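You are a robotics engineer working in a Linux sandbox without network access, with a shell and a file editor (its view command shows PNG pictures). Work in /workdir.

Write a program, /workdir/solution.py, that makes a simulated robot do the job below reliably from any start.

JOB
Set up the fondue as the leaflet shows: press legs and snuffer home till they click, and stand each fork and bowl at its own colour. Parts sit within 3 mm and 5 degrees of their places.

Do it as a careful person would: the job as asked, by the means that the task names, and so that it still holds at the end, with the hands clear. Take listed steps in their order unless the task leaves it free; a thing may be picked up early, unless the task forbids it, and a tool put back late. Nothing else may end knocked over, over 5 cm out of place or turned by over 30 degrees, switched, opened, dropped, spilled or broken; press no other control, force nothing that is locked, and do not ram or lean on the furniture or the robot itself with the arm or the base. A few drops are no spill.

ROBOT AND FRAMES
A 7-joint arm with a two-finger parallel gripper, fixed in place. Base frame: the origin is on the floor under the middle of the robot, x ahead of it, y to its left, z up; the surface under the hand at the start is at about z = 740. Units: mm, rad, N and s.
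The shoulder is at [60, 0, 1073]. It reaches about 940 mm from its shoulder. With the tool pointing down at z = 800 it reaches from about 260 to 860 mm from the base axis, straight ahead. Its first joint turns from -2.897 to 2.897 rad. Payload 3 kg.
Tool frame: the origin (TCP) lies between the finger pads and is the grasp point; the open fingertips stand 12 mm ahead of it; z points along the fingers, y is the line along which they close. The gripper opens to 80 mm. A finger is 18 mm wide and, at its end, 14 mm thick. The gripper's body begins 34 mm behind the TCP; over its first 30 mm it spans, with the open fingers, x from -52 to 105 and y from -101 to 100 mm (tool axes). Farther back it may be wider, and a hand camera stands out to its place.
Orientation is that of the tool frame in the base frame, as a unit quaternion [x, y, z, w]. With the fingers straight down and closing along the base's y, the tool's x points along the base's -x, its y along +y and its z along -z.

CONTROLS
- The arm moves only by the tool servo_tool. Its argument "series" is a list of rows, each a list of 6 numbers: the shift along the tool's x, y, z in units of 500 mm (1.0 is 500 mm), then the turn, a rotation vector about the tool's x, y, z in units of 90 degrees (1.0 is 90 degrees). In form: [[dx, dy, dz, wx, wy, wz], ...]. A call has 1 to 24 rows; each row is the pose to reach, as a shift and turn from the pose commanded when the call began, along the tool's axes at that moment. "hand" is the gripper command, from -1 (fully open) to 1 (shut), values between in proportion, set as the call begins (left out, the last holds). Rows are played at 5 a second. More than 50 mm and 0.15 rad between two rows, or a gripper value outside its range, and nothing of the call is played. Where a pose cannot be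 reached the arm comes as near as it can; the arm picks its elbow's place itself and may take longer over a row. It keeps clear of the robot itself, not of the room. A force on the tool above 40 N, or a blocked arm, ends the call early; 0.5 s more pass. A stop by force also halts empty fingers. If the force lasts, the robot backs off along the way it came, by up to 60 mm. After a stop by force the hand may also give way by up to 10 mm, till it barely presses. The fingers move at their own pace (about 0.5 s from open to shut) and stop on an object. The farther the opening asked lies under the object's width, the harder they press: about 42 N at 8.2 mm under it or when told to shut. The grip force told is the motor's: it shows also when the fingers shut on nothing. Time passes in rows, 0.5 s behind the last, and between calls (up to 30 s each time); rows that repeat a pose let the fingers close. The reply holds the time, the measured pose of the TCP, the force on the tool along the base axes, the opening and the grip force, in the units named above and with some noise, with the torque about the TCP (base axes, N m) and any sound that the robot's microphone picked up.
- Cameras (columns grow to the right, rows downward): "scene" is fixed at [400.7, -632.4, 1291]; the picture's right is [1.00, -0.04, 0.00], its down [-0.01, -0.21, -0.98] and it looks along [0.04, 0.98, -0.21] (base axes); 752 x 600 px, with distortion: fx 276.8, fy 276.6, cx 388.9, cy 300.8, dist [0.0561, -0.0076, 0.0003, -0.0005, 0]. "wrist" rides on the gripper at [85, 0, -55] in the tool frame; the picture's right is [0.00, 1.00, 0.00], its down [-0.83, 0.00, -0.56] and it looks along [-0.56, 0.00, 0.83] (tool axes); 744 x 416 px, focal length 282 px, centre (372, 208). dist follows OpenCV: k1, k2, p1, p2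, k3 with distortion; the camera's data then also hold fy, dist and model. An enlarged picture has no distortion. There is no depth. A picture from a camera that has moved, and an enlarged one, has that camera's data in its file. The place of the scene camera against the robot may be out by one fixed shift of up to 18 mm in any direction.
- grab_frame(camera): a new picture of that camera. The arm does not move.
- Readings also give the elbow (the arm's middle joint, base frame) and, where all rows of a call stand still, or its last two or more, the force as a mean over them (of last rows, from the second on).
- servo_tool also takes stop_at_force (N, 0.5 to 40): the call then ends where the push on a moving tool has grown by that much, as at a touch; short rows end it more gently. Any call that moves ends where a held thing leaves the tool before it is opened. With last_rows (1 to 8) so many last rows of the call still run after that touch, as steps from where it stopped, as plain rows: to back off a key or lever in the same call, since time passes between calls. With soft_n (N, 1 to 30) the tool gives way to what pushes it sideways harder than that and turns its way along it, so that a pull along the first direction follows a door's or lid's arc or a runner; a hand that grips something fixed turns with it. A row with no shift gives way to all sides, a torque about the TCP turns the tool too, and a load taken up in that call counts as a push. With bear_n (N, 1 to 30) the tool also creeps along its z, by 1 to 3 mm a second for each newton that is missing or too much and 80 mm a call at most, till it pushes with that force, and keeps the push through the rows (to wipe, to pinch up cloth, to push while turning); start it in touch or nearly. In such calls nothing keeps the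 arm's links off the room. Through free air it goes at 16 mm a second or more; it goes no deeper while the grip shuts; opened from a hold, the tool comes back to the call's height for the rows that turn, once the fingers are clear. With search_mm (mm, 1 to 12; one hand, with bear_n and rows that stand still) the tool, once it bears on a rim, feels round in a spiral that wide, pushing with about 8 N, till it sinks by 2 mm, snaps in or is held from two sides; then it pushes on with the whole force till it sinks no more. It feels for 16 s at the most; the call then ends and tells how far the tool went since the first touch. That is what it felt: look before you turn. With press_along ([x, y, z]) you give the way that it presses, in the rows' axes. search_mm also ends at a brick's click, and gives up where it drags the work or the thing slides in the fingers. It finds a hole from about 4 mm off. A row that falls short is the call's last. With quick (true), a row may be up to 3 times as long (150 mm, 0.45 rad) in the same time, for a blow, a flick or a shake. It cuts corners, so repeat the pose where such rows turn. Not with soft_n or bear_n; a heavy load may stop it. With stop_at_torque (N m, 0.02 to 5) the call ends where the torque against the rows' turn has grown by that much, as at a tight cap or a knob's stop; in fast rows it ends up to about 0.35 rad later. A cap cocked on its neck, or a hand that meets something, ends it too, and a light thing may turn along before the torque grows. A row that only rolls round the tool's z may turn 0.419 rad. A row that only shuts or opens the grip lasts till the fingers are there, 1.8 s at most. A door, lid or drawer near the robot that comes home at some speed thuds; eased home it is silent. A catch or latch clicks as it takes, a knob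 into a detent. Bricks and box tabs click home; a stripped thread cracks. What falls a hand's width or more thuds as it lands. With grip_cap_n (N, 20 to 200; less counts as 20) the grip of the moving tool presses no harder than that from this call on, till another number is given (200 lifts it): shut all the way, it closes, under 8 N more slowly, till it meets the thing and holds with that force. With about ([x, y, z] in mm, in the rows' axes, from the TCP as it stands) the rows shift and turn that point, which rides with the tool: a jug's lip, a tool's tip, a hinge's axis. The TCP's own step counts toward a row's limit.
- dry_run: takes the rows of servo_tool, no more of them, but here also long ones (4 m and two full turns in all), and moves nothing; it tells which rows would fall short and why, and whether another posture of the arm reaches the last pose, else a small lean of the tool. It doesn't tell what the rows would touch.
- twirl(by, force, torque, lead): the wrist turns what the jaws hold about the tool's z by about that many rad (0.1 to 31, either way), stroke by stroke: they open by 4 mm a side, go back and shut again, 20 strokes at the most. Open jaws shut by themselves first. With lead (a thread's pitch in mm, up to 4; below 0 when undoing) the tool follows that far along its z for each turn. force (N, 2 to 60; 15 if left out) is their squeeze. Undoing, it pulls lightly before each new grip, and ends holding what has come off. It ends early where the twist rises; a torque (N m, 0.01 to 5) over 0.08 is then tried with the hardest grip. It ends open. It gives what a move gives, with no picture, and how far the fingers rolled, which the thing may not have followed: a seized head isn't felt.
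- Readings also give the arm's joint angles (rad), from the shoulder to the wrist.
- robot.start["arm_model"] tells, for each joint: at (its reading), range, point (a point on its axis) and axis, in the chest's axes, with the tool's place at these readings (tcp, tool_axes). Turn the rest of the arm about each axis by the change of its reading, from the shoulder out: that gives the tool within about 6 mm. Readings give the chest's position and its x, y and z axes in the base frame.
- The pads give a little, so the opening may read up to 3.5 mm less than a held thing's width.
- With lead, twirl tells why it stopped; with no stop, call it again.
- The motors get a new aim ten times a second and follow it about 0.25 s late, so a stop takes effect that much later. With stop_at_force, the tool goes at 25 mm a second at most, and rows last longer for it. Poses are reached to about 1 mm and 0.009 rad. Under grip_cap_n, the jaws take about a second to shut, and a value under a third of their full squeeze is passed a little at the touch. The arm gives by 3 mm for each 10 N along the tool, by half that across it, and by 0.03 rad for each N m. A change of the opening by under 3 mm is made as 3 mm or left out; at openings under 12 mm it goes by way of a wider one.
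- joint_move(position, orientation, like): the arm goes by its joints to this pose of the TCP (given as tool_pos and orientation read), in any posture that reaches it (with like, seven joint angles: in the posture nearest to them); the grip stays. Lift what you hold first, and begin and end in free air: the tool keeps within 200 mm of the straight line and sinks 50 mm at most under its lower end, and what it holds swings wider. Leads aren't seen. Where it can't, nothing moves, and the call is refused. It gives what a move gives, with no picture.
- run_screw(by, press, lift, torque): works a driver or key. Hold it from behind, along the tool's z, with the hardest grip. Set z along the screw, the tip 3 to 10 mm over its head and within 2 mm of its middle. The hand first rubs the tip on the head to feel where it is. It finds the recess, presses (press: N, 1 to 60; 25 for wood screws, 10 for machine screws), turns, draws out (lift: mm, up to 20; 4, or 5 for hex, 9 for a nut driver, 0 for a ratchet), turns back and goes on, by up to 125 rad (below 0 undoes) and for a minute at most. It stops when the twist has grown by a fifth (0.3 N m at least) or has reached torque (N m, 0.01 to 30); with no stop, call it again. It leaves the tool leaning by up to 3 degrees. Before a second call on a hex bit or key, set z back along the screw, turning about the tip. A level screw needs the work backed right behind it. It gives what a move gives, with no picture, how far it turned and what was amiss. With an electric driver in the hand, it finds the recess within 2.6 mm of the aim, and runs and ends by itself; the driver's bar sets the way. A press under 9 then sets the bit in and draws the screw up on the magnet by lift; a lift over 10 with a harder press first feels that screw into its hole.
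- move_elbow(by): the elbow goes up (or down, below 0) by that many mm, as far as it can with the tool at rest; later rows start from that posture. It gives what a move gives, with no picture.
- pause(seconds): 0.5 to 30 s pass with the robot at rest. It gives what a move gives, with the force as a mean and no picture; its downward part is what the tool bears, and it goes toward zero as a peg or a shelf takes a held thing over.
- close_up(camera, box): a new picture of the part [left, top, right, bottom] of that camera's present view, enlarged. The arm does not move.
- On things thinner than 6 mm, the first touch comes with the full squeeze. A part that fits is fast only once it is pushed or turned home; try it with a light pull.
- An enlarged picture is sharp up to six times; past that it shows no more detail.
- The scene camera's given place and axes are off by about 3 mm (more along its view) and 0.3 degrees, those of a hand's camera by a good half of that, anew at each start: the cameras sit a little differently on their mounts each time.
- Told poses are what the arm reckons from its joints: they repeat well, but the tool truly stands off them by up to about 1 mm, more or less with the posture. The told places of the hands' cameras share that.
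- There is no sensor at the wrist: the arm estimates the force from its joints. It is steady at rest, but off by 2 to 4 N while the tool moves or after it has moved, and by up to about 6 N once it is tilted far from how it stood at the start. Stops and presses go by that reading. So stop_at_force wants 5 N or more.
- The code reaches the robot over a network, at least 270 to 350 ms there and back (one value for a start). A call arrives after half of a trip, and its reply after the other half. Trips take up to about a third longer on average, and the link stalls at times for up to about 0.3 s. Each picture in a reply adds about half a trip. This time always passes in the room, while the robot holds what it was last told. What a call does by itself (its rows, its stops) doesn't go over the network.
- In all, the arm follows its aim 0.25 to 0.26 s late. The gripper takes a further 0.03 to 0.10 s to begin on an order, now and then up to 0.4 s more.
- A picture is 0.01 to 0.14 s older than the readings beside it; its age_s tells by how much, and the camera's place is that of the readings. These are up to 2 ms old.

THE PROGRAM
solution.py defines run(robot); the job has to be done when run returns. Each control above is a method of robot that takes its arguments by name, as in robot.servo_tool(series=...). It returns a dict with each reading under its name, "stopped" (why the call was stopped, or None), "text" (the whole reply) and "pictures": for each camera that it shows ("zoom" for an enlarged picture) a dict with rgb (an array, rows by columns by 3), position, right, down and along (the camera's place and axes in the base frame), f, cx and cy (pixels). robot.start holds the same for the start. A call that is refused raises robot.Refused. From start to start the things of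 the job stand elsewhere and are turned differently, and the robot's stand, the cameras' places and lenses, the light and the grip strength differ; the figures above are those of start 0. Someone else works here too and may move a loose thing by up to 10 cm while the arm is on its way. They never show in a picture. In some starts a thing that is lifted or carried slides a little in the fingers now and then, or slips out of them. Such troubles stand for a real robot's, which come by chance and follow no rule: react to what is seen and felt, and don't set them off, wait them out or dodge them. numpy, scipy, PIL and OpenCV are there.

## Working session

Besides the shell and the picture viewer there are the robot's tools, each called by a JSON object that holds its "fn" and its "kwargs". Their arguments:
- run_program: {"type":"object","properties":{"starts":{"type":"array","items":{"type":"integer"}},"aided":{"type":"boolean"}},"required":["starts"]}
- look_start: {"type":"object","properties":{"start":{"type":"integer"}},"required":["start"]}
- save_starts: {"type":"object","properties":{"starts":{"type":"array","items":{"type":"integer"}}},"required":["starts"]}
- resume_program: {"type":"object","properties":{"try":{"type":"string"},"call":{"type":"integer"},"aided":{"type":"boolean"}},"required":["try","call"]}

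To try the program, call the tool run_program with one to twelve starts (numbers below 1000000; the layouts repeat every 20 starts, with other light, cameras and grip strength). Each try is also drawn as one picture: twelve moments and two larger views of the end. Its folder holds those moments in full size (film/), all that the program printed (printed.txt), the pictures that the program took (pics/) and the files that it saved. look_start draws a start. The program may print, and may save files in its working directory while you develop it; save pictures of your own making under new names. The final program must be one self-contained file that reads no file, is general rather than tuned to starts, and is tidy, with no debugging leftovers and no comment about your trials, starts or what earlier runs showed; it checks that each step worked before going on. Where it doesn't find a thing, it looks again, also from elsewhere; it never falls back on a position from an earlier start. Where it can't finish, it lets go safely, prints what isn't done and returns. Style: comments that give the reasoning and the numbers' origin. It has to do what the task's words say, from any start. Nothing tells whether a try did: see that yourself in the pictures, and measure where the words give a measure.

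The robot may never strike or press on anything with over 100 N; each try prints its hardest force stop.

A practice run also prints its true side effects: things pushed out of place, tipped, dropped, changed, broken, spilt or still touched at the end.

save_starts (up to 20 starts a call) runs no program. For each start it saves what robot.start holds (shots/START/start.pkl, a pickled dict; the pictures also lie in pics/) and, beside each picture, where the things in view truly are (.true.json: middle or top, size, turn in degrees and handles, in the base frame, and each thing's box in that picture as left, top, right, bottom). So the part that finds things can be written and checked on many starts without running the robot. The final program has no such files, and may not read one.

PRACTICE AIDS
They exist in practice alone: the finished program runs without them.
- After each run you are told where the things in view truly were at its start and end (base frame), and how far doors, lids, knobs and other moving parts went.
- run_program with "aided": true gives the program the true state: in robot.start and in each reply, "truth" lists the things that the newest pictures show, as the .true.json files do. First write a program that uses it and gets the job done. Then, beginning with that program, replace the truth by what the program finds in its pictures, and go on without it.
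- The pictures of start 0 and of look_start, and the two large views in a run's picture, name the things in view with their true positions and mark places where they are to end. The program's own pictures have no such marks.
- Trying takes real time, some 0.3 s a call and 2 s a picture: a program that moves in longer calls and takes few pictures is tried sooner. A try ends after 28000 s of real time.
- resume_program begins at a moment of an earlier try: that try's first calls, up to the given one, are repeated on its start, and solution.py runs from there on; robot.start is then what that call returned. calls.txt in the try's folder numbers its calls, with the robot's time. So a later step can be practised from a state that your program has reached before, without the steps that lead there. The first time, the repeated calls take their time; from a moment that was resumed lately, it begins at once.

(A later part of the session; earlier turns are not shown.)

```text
[1151 2724s]   at seat True off [ 0.5  0.3 -0.4] lean 0.4 tip [ 0.8  0.9 -0.4] top in tool [-75.4 -96.7  72.5] tcp-tip 95.9
[1151 2724s]   SITS white fork True off [ 0.5  0.3 -0.4]
[1154 2728s]    see board v1154 (0.1 -0.1 0.1 lean 0.0 yaw 0) score 0.82 moved [-0.  -0.1  0.1]
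[1154 2728s]    see purple fork v1154 (64.5 100.3 20.3 lean 0.3 yaw 90) score 0.82 moved [1.1 0.8 0.3]
[1154 2728s]   at seat True off [0.6 0.6 0.3] lean 0.2 tip [1.1 0.8 0.3] top in tool [-104.7  -63.5   60.8] tcp-tip 63.6
[1154 2728s]   SITS purple fork True off [0.6 0.6 0.3]
[1157 2731s]    see board v1157 (0.1 -0.0 -0.2 lean 0.0 yaw -0) score 0.82 moved [ 0.  -0.1 -0.2]
[1157 2732s]    see yellow fork v1157 (21.7 115.9 19.9 lean 0.2 yaw 101) score 0.81 moved [-0.5  0.6 -0.1]
[1157 2732s]   at seat True off [-0.8  0.4 -0.1] lean 0.1 tip [-0.5  0.6 -0.1] top in tool [-119.7  -21.    56. ] tcp-tip 20.8
[1157 2732s]   SITS yellow fork True off [-0.8  0.4 -0.1]
[1160 2735s]    see board v1160 (-0.1 0.1 -0.0 lean 0.0 yaw 0) score 0.82 moved [ 0.   0.1 -0. ]
[1160 2735s]    see green fork v1160 (-22.6 115.8 19.8 lean 0.2 yaw 95) score 0.75 moved [-0.   0.  -0.2]
[1160 2735s]   at seat True off [-0.2 -0.3 -0.2] lean 0.2 tip [-0.   0.  -0.2] top in tool [-119.4   23.1   56.3] tcp-tip -23.5
[1160 2735s]   SITS green fork True off [-0.2 -0.3 -0.2]
[1163 2739s]    see board v1163 (-0.1 -0.2 0.3 lean 0.0 yaw -0) score 0.83 moved [-0.2 -0.1  0.3]
[1163 2739s]    see blue fork v1163 (-65.0 99.3 19.6 lean 0.2 yaw 142) score 0.75 moved [-0.3  0.7 -0.4]
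[1163 2739s]   at seat True off [-0.5  0.4 -0.4] lean 0.1 tip [-0.3  0.7 -0.4] top in tool [-103.5   65.4   62. ] tcp-tip -65.9
[1163 2739s]   SITS blue fork True off [-0.5  0.4 -0.4]
[1166 2742s]    see board v1166 (-0.0 0.1 -0.1 lean 0.0 yaw -0) score 0.81 moved [ 0.   0.1 -0.1]
[1166 2742s]    see red fork v1166 (-96.9 68.1 20.1 lean 0.1 yaw 148) score 0.72 moved [0.1 0.5 0.1]
[1166 2742s]   at seat True off [-0.   0.7  0.1] lean 0.1 tip [0.1 0.5 0.1] top in tool [-74.6  97.9  72.2] tcp-tip -97.6
[1166 2742s]   SITS red fork True off [-0.   0.7  0.1]
[1168 2745s]    see pot v1168 (-0.1 -0.0 99.9 lean 0.3 yaw 0) score 0.88 moved [-1.1 -0.7  0. ]
[1168 2745s]   at seat True off [-1.2 -0.8  0. ] lean 0.2
[1168 2745s]   SITS pot True off [-1.2 -0.8  0. ]
Not set up: yellow bowl
[1168 2745s] END cpu 284 mem 550

start 12: the program ran to its end; ended at 1816 s after 1146 calls; force stops 0; side effects: none; picture: runs/028_start12/film.png
truly, at the start (base frame, mm): fondue board middle [431.0, 431.0, 777.0], turned -45.0 degrees; fondue burner middle [615.0, 56.0, 761.0], turned -45.0 degrees; pot ring middle [540.0, 182.0, 756.0], turned -45.0 degrees; fondue pot middle [663.0, 295.0, 781.0], turned -45.0 degrees; fondue fork middle [117.0, 719.0, 764.0], turned -45.0 degrees; fondue fork middle [139.0, 697.0, 764.0], turned -45.0 degrees; fondue fork middle [161.0, 675.0, 764.0], turned -45.0 degrees; fondue fork middle [183.0, 653.0, 764.0], turned -45.0 degrees; fondue fork middle [205.0, 631.0, 764.0], turned -45.0 degrees; fondue fork middle [227.0, 610.0, 764.0], turned -45.0 degrees; sauce bowl middle [200.0, 496.0, 762.0], turned -45.0 degrees; sauce bowl middle [270.0, 567.0, 762.0], turned -45.0 degrees; sauce bowl middle [340.0, 638.0, 762.0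], turned -45.0 degrees; burner snuffer middle [679.0, 120.0, 757.0], turned -45.0 degrees; stove leg middle [723.0, 196.0, 786.0], turned -45.0 degrees; stove leg middle [755.0, 165.0, 786.0], turned -45.0 degrees
truly, at the end (base frame, mm): fondue board middle [431.0, 431.0, 777.0], turned -45.0 degrees; fondue burner middle [430.0, 431.0, 777.0], turned -56.0 degrees; pot ring middle [431.0, 431.0, 842.0], turned -45.0 degrees; fondue pot middle [431.0, 431.0, 878.0], turned -45.0 degrees; fondue fork middle [411.0, 546.0, 865.0], turned 93.0 degrees; fondue fork middle [455.0, 546.0, 865.0], turned 47.0 degrees; fondue fork middle [497.0, 528.0, 865.0], turned 36.0 degrees; fondue fork middle [529.0, 496.0, 865.0], turned -58.0 degrees; fondue fork middle [546.0, 455.0, 865.0], turned 104.0 degrees; fondue fork middle [570.0, 448.0, 762.0], turned 75.0 degrees; sauce bowl middle [324.0, 422.0, 778.0], turned -101.0 degrees; sauce bowl middle [355.0, 356.0, 778.0], turned 20.0 degrees; sauce bowl middle [421.0, 324.0, 778.0], turned 38.0 degrees; burner snuffer middle [430.0, 431.0, 800.0], turned -46.0 degrees; stove leg middle [493.0, 431.0, 803.0], turned -43.0 degrees; stove leg middle [369.0, 431.0, 803.0], turned -41.0 degrees

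[1128 2666s]    see board v1128 (0.1 0.0 -0.3 lean 0.0 yaw 0) score 0.89 moved [ 0.1 -0.  -0.3]
[1128 2666s]    see red bowl v1128 (-69.4 -81.9 20.4 lean 0.5 yaw -60) score 0.96 moved [-1.4  0.4  0.4]
[1128 2666s]   at seat True off [-1.2  0.3  0.4] lean 0.5
[1128 2666s]   SITS red bowl True off [-1.2  0.3  0.4]
[1131 2670s]    see board v1131 (0.0 0.1 0.4 lean 0.0 yaw 0) score 0.80 moved [0.1 0.1 0.4]
[1131 2671s]    see purple fork v1131 (65.1 97.9 19.7 lean 0.3 yaw 151) score 0.80 moved [-0.1 -1.4 -0.3]
[1131 2671s]   at seat True off [-0.1 -0.8 -0.3] lean 0.3 tip [-0.1 -1.4 -0.3] top in tool [-109.6  -64.9   65.3] tcp-tip 65.2
[1131 2671s]   SITS purple fork True off [-0.1 -0.8 -0.3]
[1134 2674s]    see board v1134 (-0.2 -0.0 0.0 lean 0.0 yaw -0) score 0.88 moved [-0.1  0.1  0. ]
[1134 2674s]    see yellow fork v1134 (23.2 116.3 19.6 lean 0.1 yaw -12) score 0.85 moved [ 0.8 -0.2 -0.4]
[1134 2674s]   at seat True off [ 0.9 -0.1 -0.4] lean 0.1 tip [ 0.8 -0.2 -0.4] top in tool [-126.4  -23.6   59.4] tcp-tip 23.3
[1134 2674s]   SITS yellow fork True off [ 0.9 -0.1 -0.4]
[1137 2677s]    see board v1137 (0.0 0.0 -0.1 lean 0.0 yaw 0) score 0.88 moved [ 0.1 -0.  -0.1]
[1137 2677s]    see green fork v1137 (-22.4 115.4 19.8 lean 0.0 yaw 80) score 0.86 moved [-0.3 -0.4 -0.2]
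[1137 2677s]   at seat True off [-0.2 -0.4 -0.2] lean 0.0 tip [-0.3 -0.4 -0.2] top in tool [-125.6   21.9   60. ] tcp-tip -22.4
[1137 2677s]   SITS green fork True off [-0.2 -0.4 -0.2]
[1140 2681s]    see board v1140 (-0.1 0.0 -0.0 lean 0.0 yaw -0) score 0.90 moved [-0.1  0.1 -0. ]
[1140 2681s]    see blue fork v1140 (-64.8 98.5 19.8 lean 0.1 yaw 86) score 0.84 moved [-0.7  0.1 -0.2]
[1140 2681s]   at seat True off [-0.6  0.1 -0.2] lean 0.1 tip [-0.7  0.1 -0.2] top in tool [-110.1   64.4   65.9] tcp-tip -64.9
[1140 2681s]   SITS blue fork True off [-0.6  0.1 -0.2]
[1143 2684s]    see board v1143 (0.0 -0.0 0.1 lean 0.0 yaw 0) score 0.89 moved [-0.  -0.   0.1]
[1143 2685s]    see red fork v1143 (-96.8 67.7 19.9 lean 0.3 yaw 117) score 0.83 moved [-0.1  0.1 -0.1]
[1143 2685s]   at seat True off [-0.1 -0.5 -0.1] lean 0.3 tip [-0.1  0.1 -0.1] top in tool [-80.3  95.8  77. ] tcp-tip -96.9
[1143 2685s]   SITS red fork True off [-0.1 -0.5 -0.1]
[1146 2689s]    see pot v1146 (0.9 0.1 100.4 lean 0.2 yaw 0) score 0.87 moved [ 0.4 -0.4  0.7]
[1146 2689s]   at seat True off [ 0.3 -0.3  0.7] lean 0.2
[1146 2689s]   SITS pot True off [ 0.3 -0.3  0.7]
Not set up: white fork
[1146 2689s] END cpu 290 mem 570

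start 13: the program ran to its end; ended at 2224 s after 1241 calls; force stops 0; side effects: none; picture: runs/028_start13/film.png
truly, at the start (base frame, mm): fondue board middle [453.0, 50.0, 777.0], turned -91.0 degrees; fondue burner middle [325.0, -345.0, 761.0], turned -90.0 degrees; pot ring middle [360.0, -203.0, 756.0], turned -90.0 degrees; fondue pot middle [528.0, -210.0, 781.0], turned -90.0 degrees; fondue fork middle [421.0, 478.0, 764.0], turned -89.0 degrees; fondue fork middle [422.0, 447.0, 764.0], turned -89.0 degrees; fondue fork middle [422.0, 416.0, 764.0], turned -89.0 degrees; fondue fork middle [423.0, 385.0, 764.0], turned -89.0 degrees; fondue fork middle [423.0, 354.0, 764.0], turned -89.0 degrees; fondue fork middle [423.0, 323.0, 764.0], turned -89.0 degrees; sauce bowl middle [324.0, 261.0, 762.0], turned -89.0 degrees; sauce bowl middle [424.0, 262.0, 762.0], turned -89.0 degrees; sauce bowl middle [524.0, 263.0, 762.0], turned -89.0 degrees; burner snuffer middle [415.0, -345.0, 757.0], turned -90.0 degrees; stove leg middle [500.0, -323.0, 786.0], turned -90.0 degrees; stove leg middle [500.0, -367.0, 786.0], turned -90.0 degrees
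truly, at the end (base frame, mm): fondue board middle [454.0, 50.0, 777.0], turned -91.0 degrees; fondue burner middle [454.0, 51.0, 777.0], turned -89.0 degrees; pot ring middle [455.0, 50.0, 842.0], turned -90.0 degrees; fondue pot middle [456.0, 50.0, 878.0], turned 89.0 degrees; fondue fork middle [523.0, 146.0, 865.0], turned -52.0 degrees; fondue fork middle [553.0, 113.0, 865.0], turned -22.0 degrees; fondue fork middle [571.0, 72.0, 865.0], turned -4.0 degrees; fondue fork middle [570.0, 27.0, 865.0], turned -5.0 degrees; fondue fork middle [552.0, -15.0, 865.0], turned 56.0 degrees; fondue fork middle [522.0, -47.0, 865.0], turned -140.0 degrees; sauce bowl middle [373.0, 120.0, 778.0], turned -88.0 degrees; sauce bowl middle [348.0, 52.0, 778.0], turned 27.0 degrees; sauce bowl middle [372.0, -17.0, 778.0], turned 37.0 degrees; burner snuffer middle [454.0, 51.0, 800.0], turned -92.0 degrees; stove leg middle [498.0, 6.0, 803.0], turned -97.0 degrees; stove leg middle [410.0, 7.0, 803.0], turned -88.0 degrees
ean 0.0 yaw 0) score 0.75 moved [-0.5 -0.7  0.8]
[1223 3197s]    see white fork v1223 (95.6 68.6 19.3 lean 0.4 yaw -50) score 0.82 moved [ 0.9  1.  -0.7]
[1223 3197s]   at seat True off [ 1.   0.3 -0.7] lean 0.4 tip [ 0.9  1.  -0.7] top in tool [11.  -0.8 21.9] tcp-tip 0.3
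[1223 3197s]   SITS white fork True off [ 1.   0.3 -0.7]
[1227 3202s]    see board v1227 (-0.5 0.6 -0.6 lean 0.0 yaw 0) score 0.83 moved [ 0.6  0.5 -0.6]
[1227 3202s]    see purple fork v1227 (64.4 99.0 19.6 lean 0.3 yaw 147) score 0.83 moved [ 0.1 -0.2 -0.4]
[1227 3202s]   at seat True off [-0.4 -0.3 -0.4] lean 0.3 tip [ 0.1 -0.2 -0.4] top in tool [-104.2  -65.    67.6] tcp-tip 65.2
[1227 3202s]   SITS purple fork True off [-0.4 -0.3 -0.4]
[1230 3205s]    see board v1230 (-0.1 0.1 -0.2 lean 0.0 yaw -0) score 0.84 moved [ 0.1  0.1 -0.2]
[1230 3206s]    see yellow fork v1230 (22.1 116.7 20.1 lean 0.3 yaw 86) score 0.54 moved [0.9 0.4 0.1]
[1230 3206s]   at seat True off [0.4 0.2 0.1] lean 0.3 tip [0.9 0.4 0.1] top in tool [-120.3  -23.6   60.6] tcp-tip 23.6
[1230 3206s]   SITS yellow fork True off [0.4 0.2 0.1]
[1233 3210s]    see board v1233 (-0.2 0.1 -0.1 lean 0.0 yaw -0) score 0.85 moved [ 0.1  0.2 -0.1]
[1233 3210s]    see green fork v1233 (-22.7 117.5 19.1 lean 0.2 yaw 89) score 0.80 moved [ 1.7  0.2 -0.9]
[1233 3210s]   at seat True off [ 1.6 -0.1 -0.9] lean 0.2 tip [ 1.7  0.2 -0.9] top in tool [-122.5   21.5   60.6] tcp-tip -21.6
[1233 3210s]   SITS green fork True off [ 1.6 -0.1 -0.9]
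[1236 3213s]    see board v1236 (0.0 -0.2 0.4 lean 0.0 yaw -0) score 0.83 moved [-0.2 -0.   0.4]
[1236 3213s]    see blue fork v1236 (-64.5 99.3 19.9 lean 0.3 yaw 75) score 0.70 moved [ 0.3  0.2 -0.1]
[1236 3213s]   at seat True off [-0.1 -0.2 -0.1] lean 0.4 tip [ 0.3  0.2 -0.1] top in tool [-104.5   63.2   65.7] tcp-tip -63.5
[1236 3213s]   SITS blue fork True off [-0.1 -0.2 -0.1]
[1239 3217s]    see board v1239 (-0.0 0.0 -0.0 lean 0.0 yaw -0) score 0.81 moved [ 0.  0. -0.]
[1239 3217s]    see red fork v1239 (-97.2 68.4 19.4 lean 0.6 yaw 39) score 0.76 moved [ 0.7  0.5 -0.6]
[1239 3217s]   at seat True off [ 0.1 -0.2 -0.6] lean 0.6 tip [ 0.7  0.5 -0.6] top in tool [-75.6  95.5  76.5] tcp-tip -96.6
[1239 3217s]   SITS red fork True off [ 0.1 -0.2 -0.6]
[1241 3219s]    see pot v1241 (0.9 2.0 100.3 lean 0.5 yaw -180) score 0.88 moved [1.  0.  0.2]
[1241 3219s]   at seat True off [0.7 0.  0.2] lean 0.5
[1241 3219s]   SITS pot True off [0.7 0.  0.2]
The fondue is set up.
[1241 3219s] END cpu 379 mem 556
```

```bash
cd /workdir; tail -5 /tmp/mon.txt; ls runs | tail -30; wc -l src/*.py dev/hook.py; nproc; free -m
```

```text
008_start9
009_start13
010_start13
011_start3
012_start3
013_start3
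014_start3
015_start3
016_start3
017_start3
018_start3
019_start3
020_start3
021_start3
022_start3
023_start3
024_start3
026_start3
027_start28
027_start33
028_start12
028_start13
028_start20
028_start24
028_start26
028_start29
028_start30
028_start31
028_start34
028_start36
   327 src/a_shapes.py
   256 src/b_vision.py
   214 src/c_planning.py
   146 src/d_arm.py
   214 src/e_scene.py
   693 src/f_job.py
   107 dev/hook.py
  1957 total
2
               total        used        free      shared  buff/cache   available
Mem:            3984         352        3315          13         553        3632
Swap:              0           0           0tail: cannot open '/tmp/mon.txt' for reading: No such file or directory
```

```bash
cd /workdir; cat dev/hook.py; cat dev/sum.py; cat dev/build.sh
```

```text
# ======================= DEV HOOK (never part of the final program) =======================
import pickle as _pk, time as _tm, functools as _ft, traceback as _tb
class _Log(list):
    def append(s,x):
        if len(s)>1:
            with open('log.pkl','ab') as f:
                for y in s: _pk.dump(y,f)
            s.clear()
        list.append(s,x)
_T0=_tm.time(); _S={'n':0,'job':None,'views':0,'truth':{}, 'log':_Log()}
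def _b(T):
    j=_S['job']
    if T is None: return 'None'
    B=j.board.pose if j.board.pose is not None else np.eye(4); L=inv(B)@T
    return '(%.1f %.1f %.1f lean %.1f yaw %.0f)'%(*L[:3,3],lean(L)/DEG,bearing(L[:3,0])/DEG)
def _p(*a): print('[%d %.0fs]'%(_S['n'],_tm.time()-_T0),*a,flush=True)
class _Rec:
    def __init__(s,r): s.r=r; s.start=r.start; s.Refused=r.Refused; _S['log'].append(('start',{},s.slim(r.start)))
    def slim(s,d):
        d=dict(d)
        if 'pictures' in d: d['pictures']={k:dict(v,rgb=cv2.imencode('.png',np.asarray(v['rgb']))[1]) for k,v in d['pictures'].items() if k!='scene'}
        return d
    def __getattr__(s,k):
        def f(**kw):
            _S['n']+=1
            try: d=getattr(s.r,k)(**kw)
            except s.Refused as e:
                _S['log'].append((k,kw,{})); _p('   REFUSED',k,e,{a:np.round(b,2).tolist() for a,b in kw.items() if a in('position','like')},'from',_S['job'].arm.joints); raise
            _S['log'].append((k,kw,s.slim(d)))
            if d.get('truth'): _S['truth']=d['truth']
            heard=[l for l in d['text'].split('\n') if l.startswith('heard')]
            if d.get('stopped') or heard: _p('   ',k,'STOP',(d.get('stopped') or '')[:75],heard,'z',d['tool_pos'][2],'gap',d['finger_gap'])
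            return d
        return f
def _wrap(cls,name,after=None,before=None):
    g=getattr(cls,name) if cls else globals()[name]
    @_ft.wraps(g)
    def f(*a,**k):
        if before: before(*a,**k)
        t=_tm.time()
        try: r=g(*a,**k)
        except Mishap as m:
            if not getattr(m,'told',0): _p('MISHAP in',name,m); m.told=1
            raise
        if after: after(r,_tm.time()-t,*a,**k)
        return r
    if cls: setattr(cls,name,f)
    else: globals()[name]=f
def _draw(view,shape,T,others=(),col=(255,0,255)):
    if not hasattr(view,'dbg'): return
    P,_=shape.outline(T,view,others,400); P=carried(T,P)
    if len(P):
        for u in view.pixels(P)[view.shows(P)]: cv2.circle(view.dbg,(int(u[0]*16),int(u[1]*16)),12,col,-1,cv2.LINE_AA,4)
    cv2.imwrite('ov%03d.jpg'%view.n,view.dbg[::-1,::-1])
def _view(r,t,arm,*a,**k):
    r.n=_S['n']; r.dbg=np.clip(r.image[:,:,::-1],0,255).astype(np.uint8).copy(); cv2.imwrite('ov%03d.jpg'%r.n,r.dbg[::-1,::-1])
def _refined(r,t,sc,views,thing,T,spread,shape=None,*a,**k):
    if _S.get('quiet'): return
    _p('   see',thing.name,'v%d'%getattr(views[-1],'n',-1),_b(r[0]),'score %.2f'%r[1],'moved',(r[0][:3,3]-T[:3,3]).round(1)); _draw(views[-1],shape or thing.shape,r[0],sc.things(thing))
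def _cand(r,t,sc,view,part,*a):
    _S['quiet']=0; _p('   cand',part.name,'v%d %.1fs'%(view.n,t),' | '.join('%s %.2f'%(_b(T),v) for T,v in r[:3]))
    if r: _draw(view,part.shape,r[0][0])
def _held(r,t,job,view,part,*a):
    D=job.held@inv(_S['h0']); _p('   held',part.name,'v%d'%view.n,'shift',D[:3,3].round(1),'turn',(turn_vector(D[:3,:3])/DEG).round(1),'score %.2f'%score(view,a[0],view.tool@job.held,job.scene.things(part)),_b(part.pose)); _draw(view,part.shape,view.tool@job.held,col=(0,255,0))
def _plan(r,t,job,part,*a,**k):
    if not r.grip: return _p('PLAN',part.name,_b(part.pose),'NONE %.1fs'%t)
    _p('PLAN',part.name,_b(part.pose),'%.1fs cost %.2f grip %.2f'%(t,r.cost,r.grip.cost),'pick',_b(part.pose@r.tool),'end',_b(r.way[-1]),'n',len(r.way))
_wrap(Arm,'view',_view); _wrap(Scene,'refined',_refined); _wrap(Scene,'candidates',_cand,lambda *a:_S.update(quiet=1))
_wrap(Job,'see_held',_held,lambda job,*a:_S.update(h0=job.held.copy())); _wrap(Job,'plan',_plan)
_wrap(Job,'__init__',before=lambda j,r:_S.update(job=j))
_wrap(Job,'study_board',lambda r,t,j:_p('BOARD',j.board.pose[:3,3].round(1),'%.2f'%(bearing(j.board.pose[:3,0])/DEG),'mount',(inv(j.arm.told_mount)@j.arm.mount)[:3,3].round(2),turn_vector((inv(j.arm.told_mount)@j.arm.mount)[:3,:3]).round(4),[p.name for p in j.scene.parts[8:]]))
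_wrap(Job,'survey',lambda r,t,j:_p('SURVEY missing',[p.name for p in j.scene.parts if p.pose is None]))
_wrap(Job,'take',lambda r,t,j,p,*a:_p('  took gap',j.arm.gap,'held',(j.held@a[0].tool)[:3,3].round(1)))
_wrap(Job,'align',lambda r,t,j,p,*a:_p('  aligned off',((j.arm.tool@j.held)[:3,3]-j.scene.seat(p)[:3,3]).round(1),'lean %.1f'%(lean(j.arm.tool@j.held)/DEG)))
_wrap(Job,'put',lambda r,t,j,p,*a:_p('  put off',((j.arm.tool@j.held)[:3,3]-j.scene.seat(p)[:3,3]).round(1)))
_wrap(Job,'check',lambda r,t,j,p,*a:_p('  SITS',p.name,r,'off',(p.middle-carried(j.scene.seat(p),p.shape.middle)).round(1) if p.pose is not None else None))
_wrap(Job,'righting_plan',lambda r,t,j,p:_p('PLANR',p.name,_b(p.pose),'%.1fs cost %.2f'%(t,r.cost),_b(r.pick)))
_wrap(Job,'seen_at_seat',lambda r,t,j,p,v:_p('  at seat',r,'off',(p.middle-carried(j.scene.seat(p),p.shape.middle)).round(1),'lean %.1f'%(lean(p.pose)/DEG),*(('tip',(p.pose[:3,3]-j.scene.seat(p)[:3,3]).round(1),'top in tool',carried(inv(j.arm.tool)@p.pose,UP*201).round(1),'tcp-tip %.1f'%((j.arm.tool[:3,3]-p.pose[:3,3])@unit(j.arm.tool[:3,1]*(1,1,0)))) if p in j.scene.forks else ())))
_wrap(Arm,'reaches',lambda r,t,a,w:r or _p('   DRY',_S['log'][-1][2]['text']))
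_wrap(Arm,'jump',lambda r,t,a,T,q:_p('   jump err',abs(a.joints-q).max().round(2)))
_wrap(Job,'followed_pad',lambda r,t,j,p:_p('  PAD',None if r is None else (r@j.arm.tool[:3,1]).round(),'gap',j.arm.gap))
_wrap(Job,'centre_fork',lambda r,t,j,p,pl:_p('  centred',(p.pose[:3,3]-j.scene.seat(p)[:3,3]).round(1),'lean',(j.arm.tool[:3,:3].T@p.pose[:3,2]/DEG).round(2)[:2],'%.2f'%(lean(p.pose)/DEG),'tool lean %.2f'%(180-lean(j.arm.tool)/DEG),'offset %.0f'%(np.arcsin(pl.tool[0,1])/DEG),'trim %.2f'%(j.trim/DEG)))
for _n in ('balance','tip_over','bring','let_go','ascend','relay','look_at','go','find','hunt'): _wrap(Job,_n)
_run=run
def _resume(robot):
    import base64
    st=_pk.loads(base64.b64decode(RESUME['start'])); st['pictures']={k:dict(v,rgb=np.zeros((416,744,3),np.uint8)) for k,v in st['pictures'].items()}
    now=robot.start; rec=_Rec(robot); rec.start=st; _S['log'][0]=('start',{},rec.slim(st))
    j=Job(rec); j.arm.read(dict(now,stopped=None)); j.arm.aim=j.arm.tool; j.arm.clicks=0
    j.board.pose=np.array(RESUME['B']); j.arm.mount=np.array(RESUME['mount'])
    _p('BOARD',j.board.pose[:3,3].round(1),'%.2f'%(bearing(j.board.pose[:3,0])/DEG),'mount',(inv(j.arm.told_mount)@j.arm.mount)[:3,3].round(2),turn_vector((inv(j.arm.told_mount)@j.arm.mount)[:3,:3]).round(4))
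    j.scene.parts=make_parts(j.board,list(zip(FORK_COLOURS,TUBES)),list(zip(BOWL_COLOURS,COASTERS)))
    for p in j.scene.parts[:RESUME['done']]: p.pose=j.scene.seat(p); p.done=True; p.untouched=False
    if RESUME.get('survey',1): j.survey()
    if 'SCRIPT' in globals(): SCRIPT(j)
    else: j.finish()
def run(robot):
    try:
        if globals().get('RESUME'): _resume(robot)
        elif globals().get('ONLY_SURVEY'):
            j=Job(_Rec(robot)); j.find_board(); j.study_board(); j.survey()
        else: _run(_Rec(robot))
    except Exception: print(_tb.format_exc())
    finally:
        _S['log'].append(('end',{},{})); _S['log'].append(('end',{},{})); _S['log'].append(('end',{},{})); import resource; _p('END cpu %.0f mem %.0f'%(_tm.process_time(),resource.getrusage(0).ru_maxrss/1000))
"""sum.py DIR...: short account of a dev run"""
import sys,re,glob
for d in sys.argv[1:]:
  for f in sorted(glob.glob('/workdir/runs/%s*/printed.txt'%d)):
    L=open(f).read().split('\n'); print('==',f.split('/')[-2],[l for l in L if ' END ' in l])
    out=[]
    for l in L:
        if 'SITS' in l:
            m=re.search(r'\[(\d+) (\d+)s\]\s+SITS (.*) (True|False) off (.*)',l); out.append('%s@%s%s'%(m[3].replace(' fork','F').replace(' bowl','B').replace(' ',''),m[1],'' if m[4]=='True' else '!'))
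        elif re.search(r'MISHAP|^[a-zA-Z]|thud|passed its|REFUSED|left the tool|SURVEY missing \[.+\]|NONE',l): out.append('\n  '+l[:170]+'\n  ')
    print(' '.join(out))
#!/bin/bash
# build.sh [dev]: concatenates src/*.py; with "dev" the recorder is appended
cd /workdir; cat src/*.py > dev/sol.py; cp dev/sol.py solution.py
if [ "$1" = dev ]; then cat dev/hook.py >> solution.py; fi
python3 -m py_compile solution.py && wc -l solution.py
```

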